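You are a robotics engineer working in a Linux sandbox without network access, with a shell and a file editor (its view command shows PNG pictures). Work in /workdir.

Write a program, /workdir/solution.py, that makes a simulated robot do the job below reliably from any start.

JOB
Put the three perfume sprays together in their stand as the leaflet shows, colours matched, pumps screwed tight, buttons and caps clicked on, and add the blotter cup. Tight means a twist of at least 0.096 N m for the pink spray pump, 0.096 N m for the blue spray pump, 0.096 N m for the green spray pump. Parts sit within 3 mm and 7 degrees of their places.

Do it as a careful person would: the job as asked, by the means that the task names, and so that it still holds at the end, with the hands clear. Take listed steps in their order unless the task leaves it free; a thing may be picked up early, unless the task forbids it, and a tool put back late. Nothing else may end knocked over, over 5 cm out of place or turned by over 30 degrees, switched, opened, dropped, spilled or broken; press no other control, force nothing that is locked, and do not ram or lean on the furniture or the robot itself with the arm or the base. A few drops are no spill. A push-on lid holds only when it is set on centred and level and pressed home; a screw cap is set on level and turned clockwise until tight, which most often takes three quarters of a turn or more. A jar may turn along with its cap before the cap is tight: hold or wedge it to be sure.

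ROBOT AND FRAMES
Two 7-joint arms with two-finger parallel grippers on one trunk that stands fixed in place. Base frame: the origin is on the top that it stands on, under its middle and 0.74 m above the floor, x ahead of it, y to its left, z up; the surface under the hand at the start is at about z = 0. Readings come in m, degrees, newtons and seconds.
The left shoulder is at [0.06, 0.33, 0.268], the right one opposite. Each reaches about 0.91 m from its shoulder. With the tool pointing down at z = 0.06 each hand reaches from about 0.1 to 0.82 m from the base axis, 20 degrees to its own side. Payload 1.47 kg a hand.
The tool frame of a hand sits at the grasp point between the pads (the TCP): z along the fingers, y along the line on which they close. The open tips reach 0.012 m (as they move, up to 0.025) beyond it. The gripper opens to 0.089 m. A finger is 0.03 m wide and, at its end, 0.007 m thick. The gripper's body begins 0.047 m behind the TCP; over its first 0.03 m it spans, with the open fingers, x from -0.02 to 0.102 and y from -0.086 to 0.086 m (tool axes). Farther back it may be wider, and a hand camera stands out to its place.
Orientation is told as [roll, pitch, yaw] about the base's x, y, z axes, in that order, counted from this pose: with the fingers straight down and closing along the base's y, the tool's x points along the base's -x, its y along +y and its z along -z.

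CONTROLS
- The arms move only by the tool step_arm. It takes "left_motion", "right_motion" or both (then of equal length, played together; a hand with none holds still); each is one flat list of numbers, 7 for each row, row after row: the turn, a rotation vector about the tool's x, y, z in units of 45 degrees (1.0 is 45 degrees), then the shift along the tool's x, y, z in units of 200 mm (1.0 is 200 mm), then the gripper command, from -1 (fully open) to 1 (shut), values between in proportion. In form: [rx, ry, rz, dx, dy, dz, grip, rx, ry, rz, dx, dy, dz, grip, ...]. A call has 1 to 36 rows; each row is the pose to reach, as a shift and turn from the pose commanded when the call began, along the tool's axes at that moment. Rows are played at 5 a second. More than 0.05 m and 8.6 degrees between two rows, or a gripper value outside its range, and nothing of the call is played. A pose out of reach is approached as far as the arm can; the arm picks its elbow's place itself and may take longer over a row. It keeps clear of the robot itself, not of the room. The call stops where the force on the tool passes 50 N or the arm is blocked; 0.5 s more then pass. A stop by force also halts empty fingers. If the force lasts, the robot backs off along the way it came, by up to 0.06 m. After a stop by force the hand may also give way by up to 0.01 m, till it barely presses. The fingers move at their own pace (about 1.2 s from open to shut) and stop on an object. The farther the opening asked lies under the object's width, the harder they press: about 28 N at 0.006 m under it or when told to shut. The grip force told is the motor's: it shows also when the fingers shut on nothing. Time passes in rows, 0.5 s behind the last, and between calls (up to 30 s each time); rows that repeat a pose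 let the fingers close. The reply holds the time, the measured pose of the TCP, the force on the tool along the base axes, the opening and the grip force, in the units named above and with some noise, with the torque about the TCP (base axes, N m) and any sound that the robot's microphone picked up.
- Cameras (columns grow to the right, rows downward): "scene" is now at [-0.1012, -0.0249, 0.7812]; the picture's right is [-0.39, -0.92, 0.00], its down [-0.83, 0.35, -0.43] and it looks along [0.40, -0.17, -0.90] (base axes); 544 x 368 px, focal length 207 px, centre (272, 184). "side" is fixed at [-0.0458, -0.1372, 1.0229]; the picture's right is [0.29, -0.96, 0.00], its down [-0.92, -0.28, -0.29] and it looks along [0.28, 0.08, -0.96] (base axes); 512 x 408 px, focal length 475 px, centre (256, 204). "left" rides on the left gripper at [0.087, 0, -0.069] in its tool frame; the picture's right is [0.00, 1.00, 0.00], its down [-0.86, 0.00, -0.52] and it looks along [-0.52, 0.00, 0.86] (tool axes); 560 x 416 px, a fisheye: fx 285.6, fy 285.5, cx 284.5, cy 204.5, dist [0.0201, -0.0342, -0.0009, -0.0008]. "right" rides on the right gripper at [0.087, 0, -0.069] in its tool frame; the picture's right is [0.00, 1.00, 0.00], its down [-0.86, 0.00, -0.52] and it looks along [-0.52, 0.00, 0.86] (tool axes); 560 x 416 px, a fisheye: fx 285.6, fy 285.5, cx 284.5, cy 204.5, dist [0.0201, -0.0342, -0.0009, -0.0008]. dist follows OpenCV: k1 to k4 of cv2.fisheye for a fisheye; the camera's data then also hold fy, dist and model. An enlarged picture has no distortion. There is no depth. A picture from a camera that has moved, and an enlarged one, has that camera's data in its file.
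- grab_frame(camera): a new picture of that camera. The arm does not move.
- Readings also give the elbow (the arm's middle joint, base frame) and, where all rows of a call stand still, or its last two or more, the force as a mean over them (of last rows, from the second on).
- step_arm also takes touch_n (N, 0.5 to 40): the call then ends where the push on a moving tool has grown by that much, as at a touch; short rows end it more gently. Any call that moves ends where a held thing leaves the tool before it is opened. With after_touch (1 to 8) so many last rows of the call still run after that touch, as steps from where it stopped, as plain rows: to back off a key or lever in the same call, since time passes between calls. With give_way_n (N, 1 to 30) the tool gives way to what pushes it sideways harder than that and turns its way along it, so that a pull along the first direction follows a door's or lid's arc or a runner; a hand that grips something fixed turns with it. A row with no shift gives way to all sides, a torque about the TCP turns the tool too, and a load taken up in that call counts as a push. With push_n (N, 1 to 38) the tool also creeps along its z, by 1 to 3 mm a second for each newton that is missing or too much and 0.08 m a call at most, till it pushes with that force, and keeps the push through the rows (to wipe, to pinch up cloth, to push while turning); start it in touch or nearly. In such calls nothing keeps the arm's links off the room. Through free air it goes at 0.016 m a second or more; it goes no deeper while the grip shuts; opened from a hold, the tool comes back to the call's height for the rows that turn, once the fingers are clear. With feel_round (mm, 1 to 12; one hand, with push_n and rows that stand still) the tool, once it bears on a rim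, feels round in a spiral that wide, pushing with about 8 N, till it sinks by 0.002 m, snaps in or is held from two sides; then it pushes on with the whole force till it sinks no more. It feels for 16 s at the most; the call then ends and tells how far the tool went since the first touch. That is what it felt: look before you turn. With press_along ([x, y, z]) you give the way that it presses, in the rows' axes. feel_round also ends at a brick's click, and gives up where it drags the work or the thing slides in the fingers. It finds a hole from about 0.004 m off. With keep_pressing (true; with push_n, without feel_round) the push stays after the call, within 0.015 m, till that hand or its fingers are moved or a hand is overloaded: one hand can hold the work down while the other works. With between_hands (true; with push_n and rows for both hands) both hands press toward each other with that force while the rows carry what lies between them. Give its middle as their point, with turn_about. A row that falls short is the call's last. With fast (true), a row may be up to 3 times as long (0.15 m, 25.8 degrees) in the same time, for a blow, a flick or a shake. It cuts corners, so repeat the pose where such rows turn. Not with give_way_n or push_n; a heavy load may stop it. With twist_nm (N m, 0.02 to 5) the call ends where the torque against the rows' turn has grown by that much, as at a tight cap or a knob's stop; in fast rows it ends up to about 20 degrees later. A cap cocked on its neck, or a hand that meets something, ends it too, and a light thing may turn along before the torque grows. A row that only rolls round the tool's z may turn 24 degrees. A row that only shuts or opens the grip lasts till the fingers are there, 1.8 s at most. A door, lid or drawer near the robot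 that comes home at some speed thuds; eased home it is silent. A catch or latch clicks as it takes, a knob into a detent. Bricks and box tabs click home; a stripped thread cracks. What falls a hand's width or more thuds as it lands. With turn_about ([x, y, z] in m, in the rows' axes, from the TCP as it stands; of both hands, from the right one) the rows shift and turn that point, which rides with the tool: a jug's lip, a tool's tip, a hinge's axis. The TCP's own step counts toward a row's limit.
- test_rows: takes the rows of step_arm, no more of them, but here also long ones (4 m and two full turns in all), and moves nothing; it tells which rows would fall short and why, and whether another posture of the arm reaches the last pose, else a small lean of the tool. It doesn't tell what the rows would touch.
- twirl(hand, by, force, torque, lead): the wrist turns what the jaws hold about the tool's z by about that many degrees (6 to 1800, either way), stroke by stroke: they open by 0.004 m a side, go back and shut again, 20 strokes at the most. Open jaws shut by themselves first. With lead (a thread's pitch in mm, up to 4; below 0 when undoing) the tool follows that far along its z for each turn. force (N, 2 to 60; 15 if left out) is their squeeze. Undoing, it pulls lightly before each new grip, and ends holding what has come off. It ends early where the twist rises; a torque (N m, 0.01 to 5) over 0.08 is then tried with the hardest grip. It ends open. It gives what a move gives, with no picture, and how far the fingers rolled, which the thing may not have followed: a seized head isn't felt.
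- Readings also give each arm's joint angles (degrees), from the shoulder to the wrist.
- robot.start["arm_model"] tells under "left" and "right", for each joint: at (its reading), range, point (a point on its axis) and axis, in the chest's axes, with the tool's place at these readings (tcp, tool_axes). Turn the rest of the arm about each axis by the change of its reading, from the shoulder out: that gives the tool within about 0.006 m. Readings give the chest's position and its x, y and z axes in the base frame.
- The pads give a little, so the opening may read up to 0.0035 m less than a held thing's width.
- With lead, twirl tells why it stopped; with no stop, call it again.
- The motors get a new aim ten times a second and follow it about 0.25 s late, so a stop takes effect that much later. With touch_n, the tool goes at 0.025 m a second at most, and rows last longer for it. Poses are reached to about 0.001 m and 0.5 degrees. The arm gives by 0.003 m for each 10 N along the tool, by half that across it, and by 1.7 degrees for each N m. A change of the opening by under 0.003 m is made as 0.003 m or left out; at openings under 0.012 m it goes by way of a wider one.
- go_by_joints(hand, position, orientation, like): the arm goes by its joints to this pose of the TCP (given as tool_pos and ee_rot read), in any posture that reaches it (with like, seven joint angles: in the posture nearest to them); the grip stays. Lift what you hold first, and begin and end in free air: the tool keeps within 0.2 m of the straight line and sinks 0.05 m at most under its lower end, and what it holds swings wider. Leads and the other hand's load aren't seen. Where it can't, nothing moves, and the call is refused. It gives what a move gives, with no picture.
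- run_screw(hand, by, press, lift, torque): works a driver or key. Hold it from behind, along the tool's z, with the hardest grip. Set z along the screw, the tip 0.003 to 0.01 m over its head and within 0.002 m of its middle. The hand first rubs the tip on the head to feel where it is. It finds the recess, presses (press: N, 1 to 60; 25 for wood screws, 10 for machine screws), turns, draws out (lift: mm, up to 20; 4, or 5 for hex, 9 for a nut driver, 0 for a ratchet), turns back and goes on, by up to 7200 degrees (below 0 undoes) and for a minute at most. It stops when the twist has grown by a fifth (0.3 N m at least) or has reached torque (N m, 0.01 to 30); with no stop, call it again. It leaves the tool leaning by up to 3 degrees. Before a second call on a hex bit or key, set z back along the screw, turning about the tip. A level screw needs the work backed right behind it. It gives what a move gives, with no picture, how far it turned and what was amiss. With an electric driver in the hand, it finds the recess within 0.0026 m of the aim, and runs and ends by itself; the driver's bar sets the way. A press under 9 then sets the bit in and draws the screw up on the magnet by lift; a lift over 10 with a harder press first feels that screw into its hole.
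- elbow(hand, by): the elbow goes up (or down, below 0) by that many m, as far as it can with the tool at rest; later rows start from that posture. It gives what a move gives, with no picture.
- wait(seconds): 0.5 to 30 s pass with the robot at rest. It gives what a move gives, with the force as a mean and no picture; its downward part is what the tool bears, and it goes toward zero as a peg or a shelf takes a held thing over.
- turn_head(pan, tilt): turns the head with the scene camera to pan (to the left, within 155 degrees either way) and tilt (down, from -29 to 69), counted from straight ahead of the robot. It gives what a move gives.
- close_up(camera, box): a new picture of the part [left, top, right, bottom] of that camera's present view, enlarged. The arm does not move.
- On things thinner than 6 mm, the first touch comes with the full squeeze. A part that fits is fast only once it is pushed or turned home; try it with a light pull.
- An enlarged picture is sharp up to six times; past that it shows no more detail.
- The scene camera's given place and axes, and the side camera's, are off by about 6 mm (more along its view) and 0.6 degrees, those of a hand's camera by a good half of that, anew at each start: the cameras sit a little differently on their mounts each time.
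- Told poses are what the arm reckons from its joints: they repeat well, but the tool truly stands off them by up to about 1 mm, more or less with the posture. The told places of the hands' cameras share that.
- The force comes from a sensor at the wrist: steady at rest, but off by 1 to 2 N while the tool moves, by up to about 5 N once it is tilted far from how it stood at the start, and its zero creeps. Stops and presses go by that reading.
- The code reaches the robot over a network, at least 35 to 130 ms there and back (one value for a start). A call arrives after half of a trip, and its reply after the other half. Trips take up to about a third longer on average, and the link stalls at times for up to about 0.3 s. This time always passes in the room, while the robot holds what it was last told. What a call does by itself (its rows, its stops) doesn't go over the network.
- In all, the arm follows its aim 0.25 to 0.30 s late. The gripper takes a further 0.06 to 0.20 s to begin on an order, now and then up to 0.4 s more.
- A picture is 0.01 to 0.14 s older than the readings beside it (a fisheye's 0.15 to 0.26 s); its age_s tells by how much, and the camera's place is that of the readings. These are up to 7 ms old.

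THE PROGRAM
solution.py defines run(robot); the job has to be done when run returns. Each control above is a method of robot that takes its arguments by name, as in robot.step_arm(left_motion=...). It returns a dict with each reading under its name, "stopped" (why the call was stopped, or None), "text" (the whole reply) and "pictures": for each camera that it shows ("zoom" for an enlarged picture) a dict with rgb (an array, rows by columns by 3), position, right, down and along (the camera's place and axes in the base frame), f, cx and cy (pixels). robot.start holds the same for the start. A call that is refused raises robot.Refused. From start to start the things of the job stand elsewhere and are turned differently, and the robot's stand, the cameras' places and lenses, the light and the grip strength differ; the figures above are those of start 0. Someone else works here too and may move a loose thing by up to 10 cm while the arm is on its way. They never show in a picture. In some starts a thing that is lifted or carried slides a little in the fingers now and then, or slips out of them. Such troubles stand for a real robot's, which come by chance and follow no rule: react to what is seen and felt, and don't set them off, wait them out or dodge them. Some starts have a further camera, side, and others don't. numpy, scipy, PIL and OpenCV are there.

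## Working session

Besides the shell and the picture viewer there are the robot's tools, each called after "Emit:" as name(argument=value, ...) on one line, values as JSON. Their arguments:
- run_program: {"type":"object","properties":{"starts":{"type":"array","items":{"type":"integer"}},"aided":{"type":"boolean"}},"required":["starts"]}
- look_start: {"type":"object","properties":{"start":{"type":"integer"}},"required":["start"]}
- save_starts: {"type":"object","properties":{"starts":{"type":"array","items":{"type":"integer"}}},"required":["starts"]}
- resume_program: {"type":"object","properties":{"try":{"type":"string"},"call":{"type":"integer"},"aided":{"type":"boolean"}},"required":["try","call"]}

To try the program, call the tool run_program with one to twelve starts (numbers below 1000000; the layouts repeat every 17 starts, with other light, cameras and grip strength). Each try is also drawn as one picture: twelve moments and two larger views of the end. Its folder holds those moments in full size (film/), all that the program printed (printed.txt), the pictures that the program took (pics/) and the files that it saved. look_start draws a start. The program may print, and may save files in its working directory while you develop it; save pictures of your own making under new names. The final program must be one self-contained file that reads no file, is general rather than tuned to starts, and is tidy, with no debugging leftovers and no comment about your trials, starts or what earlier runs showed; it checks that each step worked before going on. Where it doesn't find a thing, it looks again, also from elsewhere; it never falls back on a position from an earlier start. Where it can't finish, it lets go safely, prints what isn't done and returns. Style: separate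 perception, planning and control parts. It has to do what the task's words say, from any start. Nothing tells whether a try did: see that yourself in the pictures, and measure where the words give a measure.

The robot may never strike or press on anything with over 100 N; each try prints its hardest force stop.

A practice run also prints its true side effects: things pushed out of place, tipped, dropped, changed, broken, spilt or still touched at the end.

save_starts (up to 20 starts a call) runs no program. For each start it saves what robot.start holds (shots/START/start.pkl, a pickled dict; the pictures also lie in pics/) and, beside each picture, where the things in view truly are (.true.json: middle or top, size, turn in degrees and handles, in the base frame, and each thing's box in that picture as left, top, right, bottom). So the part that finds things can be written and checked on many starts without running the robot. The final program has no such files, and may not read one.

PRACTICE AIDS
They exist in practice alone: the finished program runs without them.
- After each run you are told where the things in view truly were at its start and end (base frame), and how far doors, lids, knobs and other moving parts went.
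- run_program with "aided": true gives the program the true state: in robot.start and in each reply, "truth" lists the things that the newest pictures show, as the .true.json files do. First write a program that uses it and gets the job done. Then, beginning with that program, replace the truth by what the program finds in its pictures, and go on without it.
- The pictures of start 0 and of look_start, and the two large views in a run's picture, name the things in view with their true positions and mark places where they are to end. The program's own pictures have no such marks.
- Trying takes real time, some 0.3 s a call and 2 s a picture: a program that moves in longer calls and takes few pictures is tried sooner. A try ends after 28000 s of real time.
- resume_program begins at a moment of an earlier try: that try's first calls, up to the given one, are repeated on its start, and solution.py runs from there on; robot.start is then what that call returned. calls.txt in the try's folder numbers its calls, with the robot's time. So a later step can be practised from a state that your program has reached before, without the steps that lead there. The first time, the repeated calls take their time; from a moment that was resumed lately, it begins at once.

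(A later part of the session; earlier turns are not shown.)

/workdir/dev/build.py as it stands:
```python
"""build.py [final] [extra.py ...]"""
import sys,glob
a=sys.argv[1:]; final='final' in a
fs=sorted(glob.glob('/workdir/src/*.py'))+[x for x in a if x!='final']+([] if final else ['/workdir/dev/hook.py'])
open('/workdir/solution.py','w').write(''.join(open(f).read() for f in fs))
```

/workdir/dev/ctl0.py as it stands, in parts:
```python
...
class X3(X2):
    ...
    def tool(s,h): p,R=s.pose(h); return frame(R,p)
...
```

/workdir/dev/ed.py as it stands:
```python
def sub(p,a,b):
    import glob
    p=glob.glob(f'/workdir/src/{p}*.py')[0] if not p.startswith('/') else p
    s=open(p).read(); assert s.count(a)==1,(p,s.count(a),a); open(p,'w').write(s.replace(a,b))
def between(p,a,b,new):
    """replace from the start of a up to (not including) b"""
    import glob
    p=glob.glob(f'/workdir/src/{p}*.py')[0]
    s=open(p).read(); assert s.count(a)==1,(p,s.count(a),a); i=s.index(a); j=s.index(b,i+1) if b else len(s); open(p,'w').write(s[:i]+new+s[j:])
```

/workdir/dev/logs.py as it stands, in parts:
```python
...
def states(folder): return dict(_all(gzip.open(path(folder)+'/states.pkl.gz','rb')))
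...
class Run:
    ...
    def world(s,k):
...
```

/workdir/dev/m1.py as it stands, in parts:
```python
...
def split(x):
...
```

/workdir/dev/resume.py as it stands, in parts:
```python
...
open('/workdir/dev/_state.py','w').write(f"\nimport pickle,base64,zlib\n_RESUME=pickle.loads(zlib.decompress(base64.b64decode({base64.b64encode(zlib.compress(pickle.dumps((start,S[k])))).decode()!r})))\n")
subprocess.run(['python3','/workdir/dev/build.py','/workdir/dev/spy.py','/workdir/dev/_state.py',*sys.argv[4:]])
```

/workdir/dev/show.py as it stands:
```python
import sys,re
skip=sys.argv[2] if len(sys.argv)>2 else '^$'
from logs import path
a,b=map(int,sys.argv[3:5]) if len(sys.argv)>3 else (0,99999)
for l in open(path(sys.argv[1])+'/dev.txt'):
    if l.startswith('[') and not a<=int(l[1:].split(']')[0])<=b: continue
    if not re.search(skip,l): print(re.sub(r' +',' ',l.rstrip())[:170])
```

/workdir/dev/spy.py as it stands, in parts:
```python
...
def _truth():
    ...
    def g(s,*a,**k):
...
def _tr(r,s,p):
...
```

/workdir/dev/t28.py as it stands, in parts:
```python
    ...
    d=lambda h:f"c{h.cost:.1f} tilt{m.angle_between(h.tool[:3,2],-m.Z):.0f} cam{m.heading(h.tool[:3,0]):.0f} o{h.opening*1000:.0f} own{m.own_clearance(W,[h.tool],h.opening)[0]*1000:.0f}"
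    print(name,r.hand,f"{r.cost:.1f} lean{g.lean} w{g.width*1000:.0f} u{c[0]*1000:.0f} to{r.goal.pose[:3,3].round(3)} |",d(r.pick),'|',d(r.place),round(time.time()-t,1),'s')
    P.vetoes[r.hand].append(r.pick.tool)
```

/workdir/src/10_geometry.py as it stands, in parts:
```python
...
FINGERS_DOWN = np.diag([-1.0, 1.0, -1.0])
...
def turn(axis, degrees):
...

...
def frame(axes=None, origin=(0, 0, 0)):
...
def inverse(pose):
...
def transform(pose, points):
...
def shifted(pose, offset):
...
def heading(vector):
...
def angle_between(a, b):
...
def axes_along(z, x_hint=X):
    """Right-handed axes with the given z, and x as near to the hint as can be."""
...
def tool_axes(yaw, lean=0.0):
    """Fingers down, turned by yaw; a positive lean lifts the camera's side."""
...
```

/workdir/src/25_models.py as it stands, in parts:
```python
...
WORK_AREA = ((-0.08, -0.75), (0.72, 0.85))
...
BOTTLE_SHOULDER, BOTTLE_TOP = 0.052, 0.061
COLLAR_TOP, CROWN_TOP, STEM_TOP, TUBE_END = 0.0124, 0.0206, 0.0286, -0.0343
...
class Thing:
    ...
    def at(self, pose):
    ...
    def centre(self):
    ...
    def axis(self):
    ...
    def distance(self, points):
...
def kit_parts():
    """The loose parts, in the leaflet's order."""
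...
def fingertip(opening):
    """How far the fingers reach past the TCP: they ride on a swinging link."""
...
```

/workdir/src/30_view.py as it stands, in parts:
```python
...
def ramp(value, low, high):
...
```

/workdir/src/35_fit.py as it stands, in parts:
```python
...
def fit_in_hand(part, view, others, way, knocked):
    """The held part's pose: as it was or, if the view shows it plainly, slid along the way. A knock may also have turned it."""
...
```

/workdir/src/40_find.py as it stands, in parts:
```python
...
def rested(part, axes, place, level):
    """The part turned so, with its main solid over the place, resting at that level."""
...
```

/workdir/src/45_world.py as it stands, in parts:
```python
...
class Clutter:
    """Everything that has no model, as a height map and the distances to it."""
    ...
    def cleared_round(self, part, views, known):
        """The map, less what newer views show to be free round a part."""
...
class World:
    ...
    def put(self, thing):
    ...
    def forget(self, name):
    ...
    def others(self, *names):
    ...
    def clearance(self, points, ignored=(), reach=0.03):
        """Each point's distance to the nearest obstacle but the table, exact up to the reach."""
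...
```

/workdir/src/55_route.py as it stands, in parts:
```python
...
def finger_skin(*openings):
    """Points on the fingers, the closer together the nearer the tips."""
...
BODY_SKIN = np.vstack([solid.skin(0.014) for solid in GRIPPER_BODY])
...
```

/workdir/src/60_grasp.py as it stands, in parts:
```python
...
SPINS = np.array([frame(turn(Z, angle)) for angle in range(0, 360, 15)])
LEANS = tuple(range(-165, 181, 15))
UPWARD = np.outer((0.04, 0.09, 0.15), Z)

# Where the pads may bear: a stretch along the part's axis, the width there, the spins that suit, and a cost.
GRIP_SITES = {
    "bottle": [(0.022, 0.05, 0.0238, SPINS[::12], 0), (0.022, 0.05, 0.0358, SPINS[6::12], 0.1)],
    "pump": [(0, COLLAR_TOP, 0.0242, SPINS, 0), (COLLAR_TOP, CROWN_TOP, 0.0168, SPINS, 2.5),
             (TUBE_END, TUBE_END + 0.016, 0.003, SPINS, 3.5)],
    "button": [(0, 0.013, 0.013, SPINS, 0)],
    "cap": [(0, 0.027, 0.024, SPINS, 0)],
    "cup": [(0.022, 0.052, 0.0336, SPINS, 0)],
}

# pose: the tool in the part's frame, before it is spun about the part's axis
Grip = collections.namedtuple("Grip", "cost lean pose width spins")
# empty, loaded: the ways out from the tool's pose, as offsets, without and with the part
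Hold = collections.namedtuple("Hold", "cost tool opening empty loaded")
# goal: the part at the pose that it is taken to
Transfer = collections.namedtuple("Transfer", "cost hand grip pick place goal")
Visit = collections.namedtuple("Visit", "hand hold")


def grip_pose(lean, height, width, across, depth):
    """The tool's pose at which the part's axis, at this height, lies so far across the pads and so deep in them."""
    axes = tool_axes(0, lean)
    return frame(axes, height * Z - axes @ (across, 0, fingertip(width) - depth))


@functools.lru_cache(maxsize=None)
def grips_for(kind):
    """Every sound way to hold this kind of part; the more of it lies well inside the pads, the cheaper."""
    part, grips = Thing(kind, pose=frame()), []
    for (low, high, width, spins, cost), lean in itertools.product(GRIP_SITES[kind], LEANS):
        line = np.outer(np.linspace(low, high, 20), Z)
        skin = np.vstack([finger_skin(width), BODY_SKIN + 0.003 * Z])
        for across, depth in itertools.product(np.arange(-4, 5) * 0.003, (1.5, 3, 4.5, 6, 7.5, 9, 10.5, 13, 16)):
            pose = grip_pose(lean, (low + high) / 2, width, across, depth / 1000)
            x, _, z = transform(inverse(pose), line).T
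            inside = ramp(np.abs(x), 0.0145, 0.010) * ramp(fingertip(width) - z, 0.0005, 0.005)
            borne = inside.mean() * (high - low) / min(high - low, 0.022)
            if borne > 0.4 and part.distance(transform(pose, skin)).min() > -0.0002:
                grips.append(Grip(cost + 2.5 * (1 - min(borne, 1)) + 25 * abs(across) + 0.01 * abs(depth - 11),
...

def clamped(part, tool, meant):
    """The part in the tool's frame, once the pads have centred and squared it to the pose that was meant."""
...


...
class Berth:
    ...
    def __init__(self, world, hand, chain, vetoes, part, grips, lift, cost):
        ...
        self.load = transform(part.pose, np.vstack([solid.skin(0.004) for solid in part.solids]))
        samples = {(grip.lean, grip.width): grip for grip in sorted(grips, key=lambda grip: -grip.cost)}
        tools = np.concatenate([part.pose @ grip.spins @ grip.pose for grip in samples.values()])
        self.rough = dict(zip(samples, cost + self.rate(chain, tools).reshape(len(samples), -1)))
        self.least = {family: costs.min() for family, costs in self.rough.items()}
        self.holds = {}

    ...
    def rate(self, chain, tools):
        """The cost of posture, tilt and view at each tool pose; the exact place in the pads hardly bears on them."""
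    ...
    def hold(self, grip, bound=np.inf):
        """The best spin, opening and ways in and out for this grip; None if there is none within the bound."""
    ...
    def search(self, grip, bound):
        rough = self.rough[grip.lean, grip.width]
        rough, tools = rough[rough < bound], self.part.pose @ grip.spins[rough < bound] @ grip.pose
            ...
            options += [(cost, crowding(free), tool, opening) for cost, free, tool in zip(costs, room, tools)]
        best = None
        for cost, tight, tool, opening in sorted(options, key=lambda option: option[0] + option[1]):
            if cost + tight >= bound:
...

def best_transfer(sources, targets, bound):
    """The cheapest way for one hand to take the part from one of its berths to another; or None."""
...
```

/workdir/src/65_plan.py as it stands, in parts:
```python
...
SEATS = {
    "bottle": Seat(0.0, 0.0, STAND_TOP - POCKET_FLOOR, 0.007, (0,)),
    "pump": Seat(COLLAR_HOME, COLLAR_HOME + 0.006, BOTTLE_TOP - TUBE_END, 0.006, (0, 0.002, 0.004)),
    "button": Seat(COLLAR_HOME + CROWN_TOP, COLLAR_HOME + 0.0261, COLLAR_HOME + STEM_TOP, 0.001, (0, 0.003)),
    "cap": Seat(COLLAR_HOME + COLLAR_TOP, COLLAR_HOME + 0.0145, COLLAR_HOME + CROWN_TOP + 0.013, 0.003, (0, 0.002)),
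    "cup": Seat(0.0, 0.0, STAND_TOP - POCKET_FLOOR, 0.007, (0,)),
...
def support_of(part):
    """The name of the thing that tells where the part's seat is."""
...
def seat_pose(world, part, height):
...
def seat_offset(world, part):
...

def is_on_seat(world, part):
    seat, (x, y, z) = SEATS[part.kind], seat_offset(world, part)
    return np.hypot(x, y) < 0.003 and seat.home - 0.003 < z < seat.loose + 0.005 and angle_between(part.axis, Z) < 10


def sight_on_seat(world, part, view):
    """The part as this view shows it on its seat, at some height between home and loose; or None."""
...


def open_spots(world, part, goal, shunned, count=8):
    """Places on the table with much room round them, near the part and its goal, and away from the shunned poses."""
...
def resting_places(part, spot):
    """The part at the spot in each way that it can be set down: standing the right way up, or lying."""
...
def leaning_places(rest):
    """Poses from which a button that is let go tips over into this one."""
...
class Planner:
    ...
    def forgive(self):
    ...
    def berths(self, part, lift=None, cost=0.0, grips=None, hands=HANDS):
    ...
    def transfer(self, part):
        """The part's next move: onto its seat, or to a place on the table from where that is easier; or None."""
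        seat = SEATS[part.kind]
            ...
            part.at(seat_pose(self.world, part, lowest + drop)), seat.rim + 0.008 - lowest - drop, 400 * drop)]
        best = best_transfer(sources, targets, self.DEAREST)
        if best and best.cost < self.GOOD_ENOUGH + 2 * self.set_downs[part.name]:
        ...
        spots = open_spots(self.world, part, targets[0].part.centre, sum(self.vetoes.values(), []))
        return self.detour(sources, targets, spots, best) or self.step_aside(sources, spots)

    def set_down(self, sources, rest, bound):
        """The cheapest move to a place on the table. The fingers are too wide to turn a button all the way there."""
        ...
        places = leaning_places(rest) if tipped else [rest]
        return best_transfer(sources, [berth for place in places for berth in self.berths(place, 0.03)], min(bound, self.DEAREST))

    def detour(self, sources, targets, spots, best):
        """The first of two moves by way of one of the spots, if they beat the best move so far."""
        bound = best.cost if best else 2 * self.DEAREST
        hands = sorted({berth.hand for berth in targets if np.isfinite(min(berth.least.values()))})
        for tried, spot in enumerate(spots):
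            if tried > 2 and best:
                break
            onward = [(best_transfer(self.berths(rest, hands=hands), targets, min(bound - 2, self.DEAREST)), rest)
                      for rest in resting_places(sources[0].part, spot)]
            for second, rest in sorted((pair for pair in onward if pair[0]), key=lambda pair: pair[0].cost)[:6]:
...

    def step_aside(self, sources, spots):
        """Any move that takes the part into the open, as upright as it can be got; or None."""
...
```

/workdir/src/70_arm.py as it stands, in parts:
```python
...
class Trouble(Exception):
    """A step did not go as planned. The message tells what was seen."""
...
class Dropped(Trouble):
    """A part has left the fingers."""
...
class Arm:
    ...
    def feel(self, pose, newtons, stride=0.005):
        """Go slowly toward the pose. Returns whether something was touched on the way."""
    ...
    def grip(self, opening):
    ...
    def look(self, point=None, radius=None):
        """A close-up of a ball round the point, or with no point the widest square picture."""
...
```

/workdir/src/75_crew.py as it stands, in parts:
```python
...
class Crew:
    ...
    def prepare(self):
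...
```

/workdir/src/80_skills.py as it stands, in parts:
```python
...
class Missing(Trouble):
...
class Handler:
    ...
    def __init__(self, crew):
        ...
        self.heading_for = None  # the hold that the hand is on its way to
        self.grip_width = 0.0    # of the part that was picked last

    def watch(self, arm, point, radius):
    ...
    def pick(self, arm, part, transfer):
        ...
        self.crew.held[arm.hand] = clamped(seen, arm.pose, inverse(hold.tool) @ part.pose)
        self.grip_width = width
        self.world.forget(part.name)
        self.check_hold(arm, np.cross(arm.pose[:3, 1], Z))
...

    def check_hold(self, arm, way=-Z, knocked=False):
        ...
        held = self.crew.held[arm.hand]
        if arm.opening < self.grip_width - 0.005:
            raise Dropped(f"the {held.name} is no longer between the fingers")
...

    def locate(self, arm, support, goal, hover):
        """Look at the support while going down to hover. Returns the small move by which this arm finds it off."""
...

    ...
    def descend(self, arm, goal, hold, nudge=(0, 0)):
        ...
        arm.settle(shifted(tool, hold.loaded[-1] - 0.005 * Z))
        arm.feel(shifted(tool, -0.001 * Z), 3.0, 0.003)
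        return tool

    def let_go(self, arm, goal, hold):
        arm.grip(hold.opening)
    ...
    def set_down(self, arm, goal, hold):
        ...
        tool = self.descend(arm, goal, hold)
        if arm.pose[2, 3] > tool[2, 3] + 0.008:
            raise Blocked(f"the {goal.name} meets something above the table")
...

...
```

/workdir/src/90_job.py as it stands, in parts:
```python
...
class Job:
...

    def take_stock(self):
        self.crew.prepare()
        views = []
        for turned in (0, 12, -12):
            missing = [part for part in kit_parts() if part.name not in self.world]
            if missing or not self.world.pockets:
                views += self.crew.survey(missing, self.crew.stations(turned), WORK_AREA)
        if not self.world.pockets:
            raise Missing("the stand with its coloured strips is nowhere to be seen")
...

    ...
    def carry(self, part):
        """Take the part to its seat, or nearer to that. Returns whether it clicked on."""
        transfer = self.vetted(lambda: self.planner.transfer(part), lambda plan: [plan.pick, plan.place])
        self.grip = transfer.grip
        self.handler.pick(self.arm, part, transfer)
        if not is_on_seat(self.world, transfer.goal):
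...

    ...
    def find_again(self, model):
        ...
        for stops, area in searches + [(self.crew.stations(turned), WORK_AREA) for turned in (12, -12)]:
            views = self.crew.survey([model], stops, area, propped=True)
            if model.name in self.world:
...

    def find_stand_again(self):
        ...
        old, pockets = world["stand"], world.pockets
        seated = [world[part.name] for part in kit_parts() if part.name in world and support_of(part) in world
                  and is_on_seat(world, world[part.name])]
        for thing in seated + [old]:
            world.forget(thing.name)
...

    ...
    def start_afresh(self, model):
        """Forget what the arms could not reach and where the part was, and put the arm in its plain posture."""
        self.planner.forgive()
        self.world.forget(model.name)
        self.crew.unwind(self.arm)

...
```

```bash
cd /workdir && export PYTHONPATH=dev:$PYTHONPATH; python3 dev/show.py 042_start24 'meas|feel' 311 330 | head -5
python3 - <<'E'
from ed import *
between('60','LEANS = tuple','def clamped(','''UPWARD = np.outer((0.04, 0.09, 0.15), Z)
# The tool's axes in a part's frame, for pads that bear on its sides or on its ends.
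SIDEWAYS = [tool_axes(0, lean) for lean in range(-165, 181, 15)]
ENDWAYS = [turn(X, angle) @ FINGERS_DOWN for angle in (-90, 90)]

# Where the pads may bear: a stretch along the part's axis, the width there, the tool's axes, the spins that suit, a cost.
GRIP_SITES = {
    "bottle": [(0.022, 0.05, 0.0238, SIDEWAYS, SPINS[::12], 0), (0.022, 0.05, 0.0358, SIDEWAYS, SPINS[6::12], 0.1),
               (0.0305, 0.0305, BOTTLE_TOP, ENDWAYS, SPINS, 3)],
    "pump": [(0, COLLAR_TOP, 0.0242, SIDEWAYS, SPINS, 0), (COLLAR_TOP, CROWN_TOP, 0.0168, SIDEWAYS, SPINS, 2.5),
             (TUBE_END, TUBE_END + 0.016, 0.003, SIDEWAYS, SPINS, 3.5), (0.023, STEM_TOP, 0.0038, SIDEWAYS, SPINS, 3.5),
             (-0.00285, -0.00285, STEM_TOP - TUBE_END, ENDWAYS, SPINS, 5)],
    "button": [(0, 0.013, 0.013, SIDEWAYS, SPINS, 0), (0.0065, 0.0065, 0.013, ENDWAYS, SPINS, 1.5)],
    "cap": [(0, 0.027, 0.024, SIDEWAYS, SPINS, 0), (0.0135, 0.0135, 0.027, ENDWAYS, SPINS, 1.5)],
    "cup": [(0.022, 0.052, 0.0336, SIDEWAYS, SPINS, 0)],
}

# pose: the tool in the part's frame, before it is spun about the part's axis
# family: the same for grips that differ only in the part's place in the pads
Grip = collections.namedtuple("Grip", "cost family pose width spins")
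# empty, loaded: the ways out from the tool's pose, as offsets, without and with the part
Hold = collections.namedtuple("Hold", "cost tool opening empty loaded")
# goal: the part at the pose that it is taken to
Transfer = collections.namedtuple("Transfer", "cost hand grip pick place goal")
Visit = collections.namedtuple("Visit", "hand hold")


def grip_pose(axes, height, width, across, depth):
    """The tool's pose at which the part's axis, at this height, lies so far across the pads and so deep in them."""
    return frame(axes, height * Z - axes @ (across, 0, fingertip(width) - depth))


@functools.lru_cache(maxsize=None)
def grips_for(kind):
    """Every sound way to hold this kind of part; the more of it lies well inside the pads, the cheaper."""
    part, grips = Thing(kind, pose=frame()), []
    for site, (low, high, width, attitudes, spins, cost) in enumerate(GRIP_SITES[kind]):
        line = np.outer(np.linspace(low, high, 20), Z)
        skin = np.vstack([finger_skin(width), BODY_SKIN + 0.003 * Z])
        for (k, axes), across, depth in itertools.product(enumerate(attitudes), np.arange(-4, 5) * 0.003,
                                                          (1.5, 3, 4.5, 6, 7.5, 9, 10.5, 13, 16)):
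            pose = grip_pose(axes, (low + high) / 2, width, across, depth / 1000)
            x, _, z = transform(inverse(pose), line).T
            inside = ramp(np.abs(x), 0.0145, 0.010) * ramp(fingertip(width) - z, 0.0005, 0.005)
            borne = inside.mean() * max((high - low) / 0.022, 1)
            if borne > 0.4 and part.distance(transform(pose, skin)).min() > -0.0002:
                grips.append(Grip(cost + 2.5 * (1 - min(borne, 1)) + 25 * abs(across) + 0.01 * abs(depth - 11),
                                  (site, k), pose, width, spins))
    return grips


def working_grip(part):
    """From straight above: round a pump's collar to screw it, else with shut fingertips on the top to press it."""
    height, width = (0.002, 0.0242) if part.kind == "pump" else (part.vertices[:, 2].max(), 0.0)
    return Grip(0, None, grip_pose(FINGERS_DOWN, height, width, 0, 0), width, SPINS)


''')
between('60','        samples = {(grip.lean','        self.least =','''        samples = {grip.family: grip for grip in sorted(grips, key=lambda grip: -grip.cost)}
        tools = [part.pose @ grip.spins @ grip.pose for grip in samples.values()]
        costs = cost + self.rate(chain, np.concatenate(tools))
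        self.rough = dict(zip(samples, np.split(costs, np.cumsum([len(spun) for spun in tools]))))
''')
sub('60','self.rough[grip.lean, grip.width]','self.rough[grip.family]')
between('60','def best_transfer(','    best = None\n    for cost, least_pick','''def best_transfer(sources, targets, grips, bound):
    """The cheapest way for one hand to take the part from one of its berths to another; or None."""
    options = [(grip.cost, source.least[grip.family], target.least[grip.family], grip, source, target)
               for source, target in itertools.product(sources, targets) if source.hand == target.hand for grip in grips]
''')
sub('60','''def best_transfer(''','''def usable_grips(berths):
    """The grips that at least one of the berths doesn't rule out at a glance."""
    return [grip for grip in grips_for(berths[0].part.kind) if any(berth.least[grip.family] < np.inf for berth in berths)]


def best_transfer(''')
sub('65','best = best_transfer(sources, targets, self.DEAREST)','best = best_transfer(sources, targets, grips_for(part.kind), self.DEAREST)')
sub('65','''        return best_transfer(sources, [berth for place in places for berth in self.berths(place, 0.03)], min(bound, self.DEAREST))
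''','''        grips = usable_grips(sources)
        targets = [berth for place in places for berth in self.berths(place, 0.03, grips=grips)]
        return best_transfer(sources, targets, grips, min(bound, self.DEAREST))
''')
sub('65','''        hands = sorted({berth.hand for berth in targets if np.isfinite(min(berth.least.values()))})
''','''        hands = sorted({berth.hand for berth in targets if usable_grips([berth])})
        grips = usable_grips(targets)
''')
sub('65','''            onward = [(best_transfer(self.berths(rest, hands=hands), targets, min(bound - 2, self.DEAREST)), rest)
''','''            onward = [(best_transfer(self.berths(rest, grips=grips, hands=hands), targets, grips, min(bound - 2, self.DEAREST)), rest)
''')
sub('80','''        self.grip_width = 0.0    # of the part that was picked last
''','''        self.grip_width = 0.0    # what the fingers shut to on the part that they hold
''')
sub('80','        self.grip_width = width\n','        self.grip_width = found\n')
between('80','        if arm.opening < self.grip_width - 0.005:','    def locate(','''        if arm.opening < 0.001:
            raise Dropped(f"the {held.name} is no longer between the fingers")
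        regripped = self.regripped(arm)
        view = arm.look(transform(arm.pose, held.centre), held.radius + 0.015)
        pose = fit_in_hand(held.at(view.tool @ held.pose), view, self.world.others(), way, knocked or regripped)
        self.crew.held[arm.hand] = held.at(inverse(view.tool) @ pose)
        if regripped:
            self.grip_width = arm.opening
            raise Trouble(f"the fingers have lost their grip on the {held.name} and caught it elsewhere")

    def regripped(self, arm):
        return arm.opening < 0.001 or abs(arm.opening - self.grip_width) > 0.002

''')
sub('80','''        arm.feel(shifted(tool, -0.001 * Z), 3.0, 0.003)
''','''        arm.feel(shifted(tool, -0.001 * Z), 3.0, 0.003)
        if self.regripped(arm):
            self.check_hold(arm)
''')
sub('80','tool[2, 3] + 0.008:','tool[2, 3] + 0.02:')
sub('/workdir/dev/spy.py','lean{g.lean}','fam{g.family[0]}/{g.family[1]*15-165}')
sub('/workdir/dev/t28.py','lean{g.lean}','fam{g.family[0]}/{g.family[1]*15-165}')
E
python3 dev/build.py dev/spy.py; N=2 python3 dev/t28.py 042_start24 571 'blue pump' 2>&1 | tail -3;  python3 - <<'E'
from logs import *
s=states('042_start24'); print({k:('blue pump' in v['things'],'blue pump' in v['last']) for k,v in s.items()})
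E
```

```text
[311] insp green bottle 0.82 0.81 0.81 [0.0,0.0,0.0] err [-0.2,0.0,-0.5]
[311] PLAN pink pump left 4.9 lean-90 w3 u-32 v5 to[0.456 0.275 0.012] | c1.0 tilt15 cam-34 o9 e1 l1 | c0.0 tilt0 cam-0 o17 e1 l1 t None
[322] hold w2.9 truth-belief [0.2,-0.4,-0.2] tilt 90 vs 90
[324] hold w2.9 truth-belief [0.2,0.2,0.5] tilt 90 vs 90
[328] hold w2.9 truth-belief [-0.1,-0.4,0.2] tilt 90 vs 89
    return self.things[name]
           ~~~~~~~~~~~^^^^^^
KeyError: 'blue pump'
{227: (True, False), 259: (True, False), 286: (True, False), 311: (True, False), 332: (True, False), 366: (True, False), 382: (True, False), 405: (False, True), 483: (True, True), 517: (False, True), 571: (False, True), 616: (False, True)}
```

```bash
cd /workdir && export PYTHONPATH=dev:$PYTHONPATH OMP_NUM_THREADS=1; grep -n "def rested" -A12 src/40_find.py; cat > dev/t29.py <<'E'
"""t29.py run call part n seed: parts rolled against the stand"""
import sys,time
from logs import *
R=Run(sys.argv[1]); m=R.m; W=R.world(int(sys.argv[2])); rng=np.random.default_rng(int(sys.argv[5]))
col,kind=sys.argv[3].split(); T=m.Thing(kind,col); W.things.pop(T.name,None); S=W['stand']
def show(p):
    P=m.Planner(W,R.chains); W.put(p); t=time.time(); r=P.transfer(p); W.things.pop(T.name)
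    loc=m.transform(m.inverse(S.pose),p.centre)
    head=f"{(loc[:2]*1000).round()} ax{m.heading(S.pose[:3,:3].T@p.axis):.0f}"
    if not r: print(head,'NONE',round(time.time()-t)); return
    d=lambda h:f"c{h.cost:.1f} tilt{m.angle_between(h.tool[:3,2],-m.Z):.0f} o{h.opening*1000:.0f}"
    print(head,r.hand,f"{r.cost:.1f} fam{r.grip.family} to{r.goal.pose[:3,3].round(2)} |",d(r.pick),'|',d(r.place),round(time.time()-t),'s',flush=True)
if sys.argv[1]=='042_start24' and kind=='pump': show(m.rested(T,m.axes_along((0.3,-0.95,0)),np.array([0.371,-0.005,0]),0.0))
n=0
while n<int(sys.argv[4]):
    side=rng.choice([-1,1]); x=rng.uniform(-.12,.12); yaw=rng.choice([0,180])+rng.normal()*(10 if kind=='pump' else 2)
    axes=S.pose[:3,:3]@m.turn(m.Z,yaw)@m.turn(m.Y,90)
    for y in np.arange(.036,.08,.0005):
        p=m.rested(T,axes,m.transform(S.pose,(x,side*y,0)),0.0); pts=m.transform(p.pose,np.vstack([s.skin(.003) for s in p.solids]))
        if S.distance(pts).min()>0: break
    if W.clearance(pts).min()<-.0005: continue
    n+=1; show(p)
E
(python3 dev/t29.py 042_start24 571 'blue pump' 5 1 > dev/o1.txt 2>&1 &  (python3 dev/t29.py 042_start34 800 'green cap' 5 1;  python3 dev/t29.py 042_start34 640 'green button' 5 2) > dev/o2.txt 2>&1; wait); cat dev/o1.txt dev/o2.txt
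```

```text
112:def rested(part, axes, place, level):
113-    """The part turned so, with its main solid over the place, resting at that level."""
114-    pose = frame(axes, place - axes @ part.solids[0].centre)
115-    return part.at(shifted(pose, (level - part.at(pose).bottom) * Z))
116-
117-
118-def match_part(model, turns, place, level, views):
119-    """The turn and the shift near the place at which the model's outline suits the views best."""
120-    shifts, guesses = lattice(0.018 if model.radius > 0.025 else 0.009, 0.003), []
121-    for axes in turns:
122-        pose = rested(model, axes, place, level).pose
123-        merits, count = 0, 0
124-        for view, solid in itertools.product(views, model.solids[:2 if model.kind == "pump" else 1]):
[-99.  43.] ax18 NONE 103
[117. -48.] ax-177 left 5.4 fam(2, 5) to[0.46 0.28 0.01] | c1.8 tilt0 o9 | c0.0 tilt0 o17 33 s
[-36.  50.] ax-176 NONE 100
[-13. -48.] ax-176 left 7.4 fam(4, 1) to[0.46 0.28 0.01] | c2.1 tilt0 o69 | c0.1 tilt0 o77 32 s
[ 52. -50.] ax5 left 6.3 fam(2, 17) to[0.35 0.33 0.01] | c2.1 tilt30 o9 | c0.3 tilt15 o17 30 s
[60. 50.] ax-5 NONE 87
[108. -49.] ax-179 left 3.4 fam(1, 1) to[ 0.39 -0.12  0.01] | c1.8 tilt0 o41 | c0.0 tilt0 o41 32 s
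[-45.  48.] ax-179 right 4.4 fam(1, 0) to[0.33 0.29 0.01] | c2.5 tilt0 o33 | c0.2 tilt0 o41 24 s
[-22. -49.] ax-179 right 4.5 fam(1, 1) to[0.24 0.21 0.01] | c2.7 tilt0 o33 | c0.2 tilt0 o41 31 s
[ 61. -49.] ax1 left 3.8 fam(1, 0) to[ 0.38 -0.14  0.01] | c2.0 tilt0 o33 | c0.2 tilt15 o41 33 s
[69. 48.] ax-1 left 3.4 fam(1, 1) to[ 0.39 -0.12  0.01] | c1.7 tilt0 o33 | c0.0 tilt0 o41 28 s
[-48.  43.] ax-1 left 9.2 fam(1, 1) to[ 0.38 -0.1   0.01] | c2.0 tilt0 o19 | c0.0 tilt0 o27 27 s
[ 24. -43.] ax2 left 9.1 fam(1, 0) to[ 0.37 -0.1   0.01] | c1.9 tilt0 o19 | c0.0 tilt0 o27 25 s
[-107.   43.] ax1 right 9.5 fam(1, 1) to[0.29 0.23 0.01] | c2.2 tilt0 o19 | c0.2 tilt0 o27 25 s
[ 15. -43.] ax179 left 8.9 fam(1, 1) to[ 0.38 -0.1   0.01] | c1.8 tilt0 o19 | c0.0 tilt0 o27 24 s
[41. 43.] ax1 left 8.8 fam(1, 1) to[ 0.38 -0.1   0.01] | c1.7 tilt0 o19 | c0.0 tilt0 o27 26 s
```

```bash
cd /workdir && export PYTHONPATH=dev:$PYTHONPATH OMP_NUM_THREADS=1; python3 - <<'E'
from ed import *
sub('65','''def sight_on_seat(''','''def loose_near(world, part, reach):
    """The other parts of the kit that lie loose within reach of this one, the nearest first."""
    loose = [thing for thing in world.others(part.name) if thing.kind in SEATS and not is_on_seat(world, thing)]
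    gaps = {thing: np.linalg.norm(thing.centre - part.centre) for thing in loose}
    return sorted((thing for thing in loose if gaps[thing] < reach), key=gaps.get)


def sight_on_seat(''')
sub('65','''def is_on_seat(world, part):
''','''def is_on_seat(world, part):
    if support_of(part) not in world:
        return False
''')
sub('65','''"""The part's next move: onto its seat, or to a place on the table from where that is easier; or None."""''',
'''"""The next move: the part onto its seat or to a better place on the table, else a neighbour out of its way; or None."""''')
sub('65','''        return self.detour(sources, targets, spots, best) or self.step_aside(sources, spots)
''','''        best = self.detour(sources, targets, spots, best) or self.step_aside(sources, spots)
        for neighbour in loose_near(self.world, part, 0.08):
            best = best or self.step_aside(self.berths(neighbour), [spot for spot in spots if np.linalg.norm(spot - part.centre) > 0.12])
        return best
''')
sub('65','''        grips = usable_grips(sources)
''','''        grips = usable_grips(sources)
        if not grips:
            return None
''')
sub('90','''        """Take the part to its seat, or nearer to that. Returns whether it clicked on."""
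        transfer = self.vetted(lambda: self.planner.transfer(part), lambda plan: [plan.pick, plan.place])
        self.grip = transfer.grip
''','''        """Take the part to its seat, or make a move toward that. Returns whether it clicked on."""
        transfer = self.vetted(lambda: self.planner.transfer(part), lambda plan: [plan.pick, plan.place])
        part, self.grip = self.world[transfer.goal.name], transfer.grip
''')
sub('90','''    def take_stock(self):
        self.crew.prepare()
        views = []
        for turned in (0, 12, -12):
            missing = [part for part in kit_parts() if part.name not in self.world]
            if missing or not self.world.pockets:
                views += self.crew.survey(missing, self.crew.stations(turned), WORK_AREA)
''','''    def missing(self):
        return [part for part in kit_parts() if part.name not in self.world]

    def take_stock(self):
        self.crew.prepare()
        views = []
        for turned in (0, 12, -12):
            if self.missing() or not self.world.pockets:
                views += self.crew.survey(self.missing(), self.crew.stations(turned), WORK_AREA)
''')
sub('90','self.crew.survey([model], stops, area, propped=True)','self.crew.survey(self.missing(), stops, area, propped=True)')
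sub('90','''        seated = [world[part.name] for part in kit_parts() if part.name in world and support_of(part) in world
                  and is_on_seat(world, world[part.name])]
''','''        seated = [thing for thing in world.others() if thing.kind in SEATS and is_on_seat(world, thing)]
''')
sub('90','''        """Forget what the arms could not reach and where the part was, and put the arm in its plain posture."""
        self.planner.forgive()
        self.world.forget(model.name)
''','''        """Forget what the arms could not reach and where the part and its neighbours were, and straighten the arm."""
        self.planner.forgive()
        for part in [model] + (loose_near(self.world, self.world[model.name], 0.08) if model.name in self.world else []):
            self.world.forget(part.name)
''')
sub('/workdir/dev/t29.py',"np.array([0.371,-0.005,0])","np.array([0.3737,-0.0135,0])")
sub('/workdir/dev/t29.py',"{r.cost:.1f} fam","{r.goal.name} {r.cost:.1f} fam")
E
python3 dev/build.py dev/spy.py; python3 dev/t29.py 042_start24 571 'blue pump' 5 1 > dev/o1.txt 2>&1 & python3 dev/t29.py 042_start24 571 'blue pump' 5 2 2>&1 | tail -5; wait; cat dev/o1.txt
```

```text
[-57.  50.] ax-4 left blue pump 7.0 fam(4, 1) to[0.46 0.28 0.01] | c1.7 tilt0 o69 | c0.1 tilt0 o77 34 s
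[ 15. -51.] ax11 left blue pump 5.6 fam(2, 17) to[0.35 0.33 0.01] | c1.7 tilt15 o9 | c0.3 tilt15 o17 34 s
[-116.   48.] ax3 left blue pump 6.0 fam(2, 5) to[0.46 0.28 0.01] | c2.0 tilt15 o9 | c0.0 tilt0 o17 39 s
[ 24. -49.] ax177 left blue pump 6.7 fam(2, 5) to[0.46 0.28 0.01] | c2.7 tilt30 o9 | c0.0 tilt0 o17 32 s
[32. 48.] ax5 left blue pump 6.9 fam(4, 1) to[0.46 0.28 0.01] | c1.6 tilt0 o69 | c0.1 tilt0 o77 33 s
Still running in the background as job /tmp/bash_jobs.1000/a388a85f2ca4 (pid 6586).
```

```bash
cd /workdir && export PYTHONPATH=dev:$PYTHONPATH OMP_NUM_THREADS=1; cat dev/o1.txt; python3 - <<'E'
from logs import *
R=Run('042_start24'); m=R.m; W=R.world(571); T=m.Thing('pump','blue')
p=m.rested(T,m.axes_along((0.3,-0.95,0)),np.array([0.3737,-0.0135,0]),0.0)
print('in stand',W['stand'].distance(m.transform(p.pose,p.vertices)).min(), W['green pump'].centre)
import cv2
H=W.clutter.heights; C=m.Clutter.CHART
img=cv2.applyColorMap(np.clip(H/0.06*255,0,255).astype(np.uint8),cv2.COLORMAP_JET)
for t in list(W.things.values())+[p]:
    for q in m.transform(t.pose,np.vstack([s.skin(.003) for s in t.solids])):
        c=((q[:2]-C.low)/C.cell).round().astype(int); img[c[1],c[0]]=(255,255,255) if t is not p else (0,255,255)
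cv2.imwrite('dev/a.png',cv2.resize(img[150:330,80:230].transpose(1,0,2)[::-1,::-1],None,fx=4,fy=4,interpolation=0))
E
```

```text
[-90.  46.] ax18 NONE 297
[117. -48.] ax-177 left blue pump 5.4 fam(2, 5) to[0.46 0.28 0.01] | c1.8 tilt0 o9 | c0.0 tilt0 o17 33 s
[-36.  50.] ax-176 left green pump 9.0 fam(1, 17) to[0.44 0.28 0.01] | c0.6 tilt0 o31 | c0.5 tilt0 o31 109 s
[-13. -48.] ax-176 left blue pump 7.4 fam(4, 1) to[0.46 0.28 0.01] | c2.1 tilt0 o69 | c0.1 tilt0 o77 35 s
[ 52. -50.] ax5 left blue pump 6.3 fam(2, 17) to[0.35 0.33 0.01] | c2.1 tilt30 o9 | c0.3 tilt15 o17 34 s
[60. 50.] ax-5 left blue button 1.2 fam(0, 11) to[0.45 0.28 0.  ] | c0.2 tilt0 o27 | c0.0 tilt0 o27 96 s
in stand -0.0005715374505646728 [ 0.39600183 -0.03999743  0.0121    ]
```

View /workdir/dev/a.png

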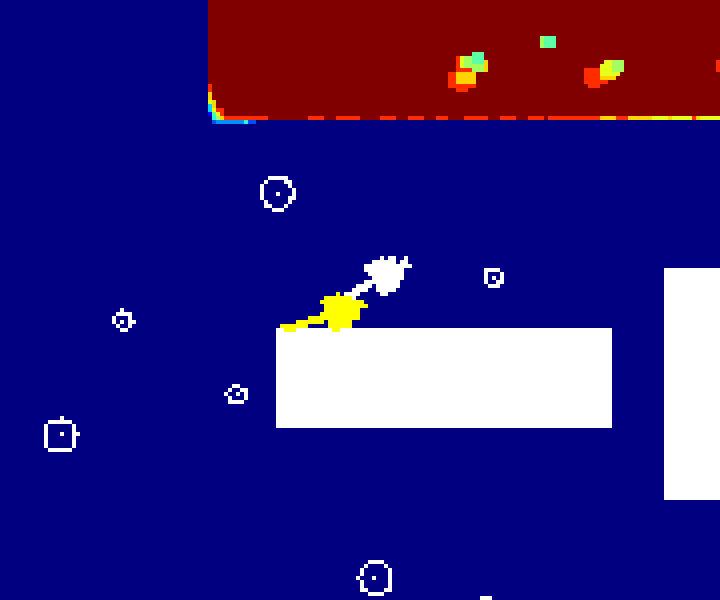

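```bash
cd /workdir && export PYTHONPATH=dev:$PYTHONPATH OMP_NUM_THREADS=1; python3 - <<'E'
from ed import *
sub('65','''        grips = usable_grips(sources)
        if not grips:
            return None
''','''        grips = usable_grips(sources)
''')
sub('65','''        best = self.detour(sources, targets, spots, best) or self.step_aside(sources, spots)
        for neighbour in loose_near(self.world, part, 0.08):
            best = best or self.step_aside(self.berths(neighbour), [spot for spot in spots if np.linalg.norm(spot - part.centre) > 0.12])
        return best
''','''        if self.can_pick(sources):
            best = self.detour(sources, targets, spots, best) or self.step_aside(sources, spots)
        for neighbour in loose_near(self.world, part, 0.08):
            if not best and self.can_pick(sources := self.berths(neighbour)):
                best = self.step_aside(sources, [spot for spot in spots if np.linalg.norm(spot - part.centre) > 0.12])
        return best

    def can_pick(self, sources):
        return any(berth.hold(grip, self.DEAREST) for grip in usable_grips(sources) for berth in sources)
''')
E
cat > dev/e18.py <<'E'

def experiment(job):
    try:
        for n in ('blue pump','green pump'): job.fit(Thing('pump',n.split()[0]))
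    except Trouble as t: print('Stopped',t)
    finally: job.leave(); print('done',sorted(job.done))
E
python3 dev/resume.py 042_start24 042_start24 571 dev/e18.py; python3 --version
```

```text
Python 3.13.15
```

Emit:
resume_program(try="042_start24", call=571, aided=true)

```text
start 24: the program ran to its end; ended at 1171 s after 169 calls; force stops 0; side effects: none; picture: runs/044_start24/film.png
truly, at the start (base frame, m): marble perfume stand middle [0.325, -0.095, 0.014], turned -90.0 degrees; pink perfume bottle middle [0.363, 0.089, 0.031], turned -7.0 degrees; blue perfume bottle middle [0.481, 0.133, 0.031], turned 143.0 degrees; green perfume bottle middle [0.408, -0.186, 0.031], turned 47.0 degrees; blotter cup middle [0.143, -0.128, 0.042], turned -88.0 degrees; pink spray pump middle [0.172, -0.331, 0.012], turned 147.0 degrees; pink spray button middle [0.368, 0.146, 0.007], turned -115.0 degrees; pink spray cap middle [0.175, -0.043, 0.014], turned -84.0 degrees; blue spray pump middle [0.245, -0.103, 0.012], turned -25.0 degrees; blue spray button middle [0.401, -0.132, 0.007], turned 96.0 degrees; blue spray cap middle [0.282, 0.194, 0.014], turned 175.0 degrees; green spray pump middle [0.396, -0.04, 0.012], turned -59.0 degrees; green spray button middle [0.313, 0.061, 0.007], turned -57.0 degrees; green spray cap middle [0.464, 0.031, 0.014], turned -176.0 degrees; pump holder middle [0.32, -0.29, 0.025], turned -90.0 degrees; perfume spray leaflet middle [0.614, -0.128, 0.133], turned -90.0 degrees
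truly, at the end (base frame, m): marble perfume stand middle [0.325, -0.095, 0.014], turned -90.0 degrees; pink perfume bottle middle [0.325, -0.002, 0.043], turned -88.0 degrees; blue perfume bottle middle [0.325, -0.063, 0.043], turned 90.0 degrees; green perfume bottle middle [0.325, -0.126, 0.043], turned 90.0 degrees; blotter cup middle [0.143, -0.128, 0.042], turned -88.0 degrees; pink spray pump middle [0.325, -0.002, 0.062], turned 31.0 degrees; pink spray button middle [0.368, 0.146, 0.007], turned -115.0 degrees; pink spray cap middle [0.175, -0.043, 0.014], turned -84.0 degrees; blue spray pump middle [0.325, -0.063, 0.068], turned 23.0 degrees; blue spray button middle [0.401, -0.132, 0.007], turned 96.0 degrees; blue spray cap middle [0.282, 0.194, 0.014], turned 175.0 degrees; green spray pump middle [0.396, -0.04, 0.012], turned -59.0 degrees; green spray button middle [0.313, 0.061, 0.007], turned -57.0 degrees; green spray cap middle [0.464, 0.031, 0.014], turned -176.0 degrees; stepped side middle [0.215, 0.67, 0.083], turned -90.0 degrees; stepped side middle [0.215, 0.625, 0.083], turned -90.0 degrees
```

```bash
cd /workdir && export PYTHONPATH=dev:$PYTHONPATH; python3 dev/show.py 044_start24 'meas|feel' | cut -c1-170
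```

```text
[164] Stopped the blue pump is nowhere to be seen
[169] done ['blue bottle', 'green bottle', 'pink bottle', 'pink pump']
[169] real s 178 cpu 8 MB 453 {'test_rows': 9, 'step_arm': 111, 'close_up': 33, 'go_by_joints': 19}
```

```bash
cd /workdir && export PYTHONPATH=dev:$PYTHONPATH OMP_NUM_THREADS=1; python3 - <<'E'
from ed import *
between('90','    def find_again(self, model):','    def find_stand_again','''    def look_on_seat(self, model):
        """Look for a part on its seat, from two sides if need be."""
        for _ in range(2):
            with contextlib.suppress(Mislaid):
                return self.hover_over(model.at(seat_pose(self.world, model, SEATS[model.kind].loose)))
            self.planner.vetoes[self.arm.hand].append(self.handler.heading_for.tool)

    def look_on_table(self, model, stops, area):
        views = self.crew.survey(self.missing(), stops, area, propped=True)
        if model.name in self.world:
            self.world.clutter = self.world.clutter.cleared_round(self.world[model.name], views, self.world.others())

    def find_again(self, model):
        """Look for a part round where it was last, then everywhere. Its seat comes first if it was last above that."""
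        last = self.world.last_seen.get(model.name)
        areas = [(self.crew.stations(near=last.centre), (last.centre - 0.2, last.centre + 0.2))] if last else []
        areas += [(self.crew.stations(turned), WORK_AREA) for turned in (12, -12)]
        searches = [functools.partial(self.look_on_table, model, *area) for area in areas]
        above_seat = last and np.hypot(*seat_offset(self.world, last)[:2]) < 0.03
        searches.insert(0 if above_seat else 2, functools.partial(self.look_on_seat, model))
        for search in searches:
            search()
            if model.name in self.world:
                return self.world[model.name]
        raise Missing(f"the {model.name} is nowhere to be seen")

''')
E
cat > dev/e18.py <<'E'

def experiment(job):
    W,P,H=job.world,job.planner,job.handler; ALL=grips_for
    def move(name,site,rests):
        global grips_for
        part=W[name] if name in W else job.find_again(Thing(*name.split()[::-1]))
        grips_for=lambda kind:[g for g in ALL(kind) if g.family[0]==site]
        def plan():
            src=P.berths(part); spot=open_spots(W,part,part.centre,[])[0]
            moves=[m for places in rests(part,spot) for m in [best_transfer(src,[b for p in places for b in P.berths(p,0.03)],grips_for(part.kind),16)] if m]
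            return min(moves,key=lambda m:m.cost,default=None)
        try:
            t=job.vetted(plan,lambda p:[p.pick,p.place]); _tr(t,P,part); job.grip=t.grip
            H.pick(job.arm,part,t); H.set_down(job.arm,t.goal,t.place); job.arm.look(t.goal.centre,0.06)
            tr=_truth().get(name); print('RESULT',name,site,t.goal.centre.round(3),t.goal.axis.round(1),tr and (tr['centre'],tr.get('tilt')))
        except Trouble as t: grips_for=ALL; job.recover(t,part)
        grips_for=ALL
    lying=lambda p,s:[[r] for r in resting_places(p,s) if abs(r.axis[2])<.5][::2]
    tipping=lambda p,s:[leaning_places(r[0]) for r in lying(p,s)]
    flipped=lambda p,s:[[rested(p,turn(turn(Z,y)@Y,30)@turn(X,180),s,0.0) for y in range(0,360,30)]]
    try:
        move('green pump',4,lying); move('green pump',3,lying)
        move('pink cap',0,lying); move('pink cap',1,lying)
        move('pink button',0,tipping); move('pink button',1,lying); move('pink button',0,flipped)
        for k in ('button','cap'): job.fit(Thing(k,'pink'))
    except Trouble as t: print('Stopped',t)
    finally: job.leave(); print('done',sorted(job.done))
E
python3 dev/resume.py 042_start24 042_start24 382 dev/e18.py
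```

```text
(no output)
```

Emit:
resume_program(try="042_start24", call=382, aided=true)

```text
start 24: the program ran to its end; ended at 1184 s after 434 calls; force stops 0; side effects: none; picture: runs/045_start24/film.png
truly, at the start (base frame, m): marble perfume stand middle [0.325, -0.095, 0.014], turned -90.0 degrees; pink perfume bottle middle [0.363, 0.089, 0.031], turned -7.0 degrees; blue perfume bottle middle [0.481, 0.133, 0.031], turned 143.0 degrees; green perfume bottle middle [0.408, -0.186, 0.031], turned 47.0 degrees; blotter cup middle [0.143, -0.128, 0.042], turned -88.0 degrees; pink spray pump middle [0.172, -0.331, 0.012], turned 147.0 degrees; pink spray button middle [0.368, 0.146, 0.007], turned -115.0 degrees; pink spray cap middle [0.175, -0.043, 0.014], turned -84.0 degrees; blue spray pump middle [0.245, -0.103, 0.012], turned -25.0 degrees; blue spray button middle [0.401, -0.132, 0.007], turned 96.0 degrees; blue spray cap middle [0.282, 0.194, 0.014], turned 175.0 degrees; green spray pump middle [0.396, -0.04, 0.012], turned -59.0 degrees; green spray button middle [0.313, 0.061, 0.007], turned -57.0 degrees; green spray cap middle [0.464, 0.031, 0.014], turned -176.0 degrees; pump holder middle [0.32, -0.29, 0.025], turned -90.0 degrees; perfume spray leaflet middle [0.614, -0.128, 0.133], turned -90.0 degrees
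truly, at the end (base frame, m): marble perfume stand middle [0.325, -0.095, 0.014], turned -90.0 degrees; pink perfume bottle middle [0.325, -0.002, 0.043], turned -90.0 degrees; blue perfume bottle middle [0.325, -0.064, 0.043], turned 90.0 degrees; green perfume bottle middle [0.325, -0.126, 0.043], turned 90.0 degrees; blotter cup middle [0.143, -0.128, 0.042], turned -88.0 degrees; pink spray pump middle [0.325, -0.002, 0.062], turned 30.0 degrees; pink spray button middle [0.325, -0.002, 0.093], turned -131.0 degrees; pink spray cap middle [0.325, -0.002, 0.091], turned -53.0 degrees; blue spray pump middle [0.245, -0.103, 0.012], turned -25.0 degrees; blue spray button middle [0.401, -0.132, 0.007], turned 96.0 degrees; blue spray cap middle [0.282, 0.194, 0.014], turned 175.0 degrees; green spray pump middle [0.549, 0.193, 0.011], turned -85.0 degrees; green spray button middle [0.313, 0.061, 0.007], turned -57.0 degrees; green spray cap middle [0.464, 0.031, 0.014], turned -176.0 degrees; stepped side middle [0.215, 0.67, 0.083], turned -90.0 degrees; stepped side middle [0.215, 0.625, 0.083], turned -90.0 degrees
```

```bash
cd /workdir && export PYTHONPATH=dev:$PYTHONPATH; python3 dev/show.py 045_start24 'meas|feel|hold w[0-9.]* truth' | cut -c1-170
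```

```text
[2] PLAN green pump right 5.4 fam4/-150 w63 u-9 v9 to[0.447 0.28 0.012] | c0.1 tilt0 cam31 o77 e1 l1 | c0.1 tilt15 cam30 o77 e1 l1 t None
[11] hold w62.9 truth-belief [0.3,0.5,-0.1] tilt 90 vs 90
[13] hold w62.9 truth-belief [0.4,0.3,-0.3] tilt 90 vs 90
[15] Trouble: the part slipped out of the right hand.
[17] UNWIND right right hand would fall short: row 1 (row 1: the arm is stretched; short by 0.032 m and 0.0 degrees; another posture of th
[56] REFOUND green pump [0.485 0.064 0.012] [-0.3 0.95 -0. ] ([0.485, 0.065, 0.012], 90)
[63] PLAN green pump right 7.9 fam3/90 w4 u-32 v6 to[0.472 0.28 0.012] | c1.4 tilt0 cam108 o18 e2 l1 | c1.5 tilt15 cam-60 o18 e2 l1 t None
[76] hold w4.1 truth-belief [-0.7,0.7,-0.1] tilt 90 vs 90
[78] hold w4.1 truth-belief [-0.9,0.6,-0.2] tilt 90 vs 90
[80] Trouble: the part slipped out of the right hand.
[81] Trouble: no safe way to do the next step was found.
[82] UNWIND right t: 670.8
[126] REFOUND pink cap [ 0.175 -0.043 0.013] [-0. 0. 1.] ([0.175, -0.043, 0.014], 0)
[126] Trouble: no safe way to do the next step was found.
[127] UNWIND right t: 742.7
[129] Trouble: no safe way to do the next step was found.
[130] UNWIND right t: 751.1
[184] REFOUND pink button [0.368 0.145 0.006] [-0. 0. 1.] ([0.368, 0.146, 0.007], 0)
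[184] Trouble: no safe way to do the next step was found.
[185] UNWIND right t: 827.2
[229] REFOUND pink button [0.368 0.146 0.006] [-0. 0. 1.] ([0.368, 0.146, 0.007], 0)
[229] Trouble: no safe way to do the next step was found.
[230] UNWIND right t: 902.8
[352] REFOUND pink button [0.368 0.146 0.006] [0. 0. 1.] ([0.368, 0.146, 0.007], 0)
[352] PLAN pink button right 1.4 fam0/0 w13 u0 v5 to[ 0.325 -0.002 0.085] | c0.0 tilt0 cam60 o27 e1 l1 | c0.4 tilt0 cam45 o27 e1 l1 t None
[363] hold w12.7 truth-belief [0.4,-0.4,0.5] tilt 0 vs 0
[365] hold w12.7 truth-belief [-0.1,0.4,0.2] tilt 0 vs 0
[371] hold w12.7 truth-belief [0.1,0.5,0.4] tilt 0 vs 0
[371] AIM error [0.0,0.6]
[380] push 10.0 10.6 over floor 0.7
[387] push 42.0 16.5 over floor 1.2 snap
[390] insp pink button 1.00 1.00 1.00 [0.0,-0.0,0.9] err [0.0,-0.2,-0.7]
[390] PLAN pink cap left 0.8 fam0/0 w24 u0 v9 to[ 0.325 -0.002 0.077] | c0.2 tilt0 cam-75 o38 e1 l1 | c0.3 tilt0 cam-45 o38 e1 l1 t None
[409] hold w23.5 truth-belief [0.2,0.1,0.5] tilt 0 vs 0
[411] hold w23.5 truth-belief [0.6,0.2,-0.3] tilt 0 vs 0
[417] hold w23.5 truth-belief [0.2,0.2,0.2] tilt 0 vs 0
[417] AIM error [-0.2,0.2]
[426] push 42.0 22.5 over floor 0.9 snap
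[429] insp pink cap 1.00 1.00 1.00 [0.0,-0.0,-0.0] err [-0.2,0.3,-0.8]
[434] done ['blue bottle', 'green bottle', 'pink bottle', 'pink button', 'pink cap', 'pink pump']
[434] real s 535 cpu 32 MB 559 {'test_rows': 22, 'step_arm': 351, 'close_up': 89, 'go_by_joints': 44}
```

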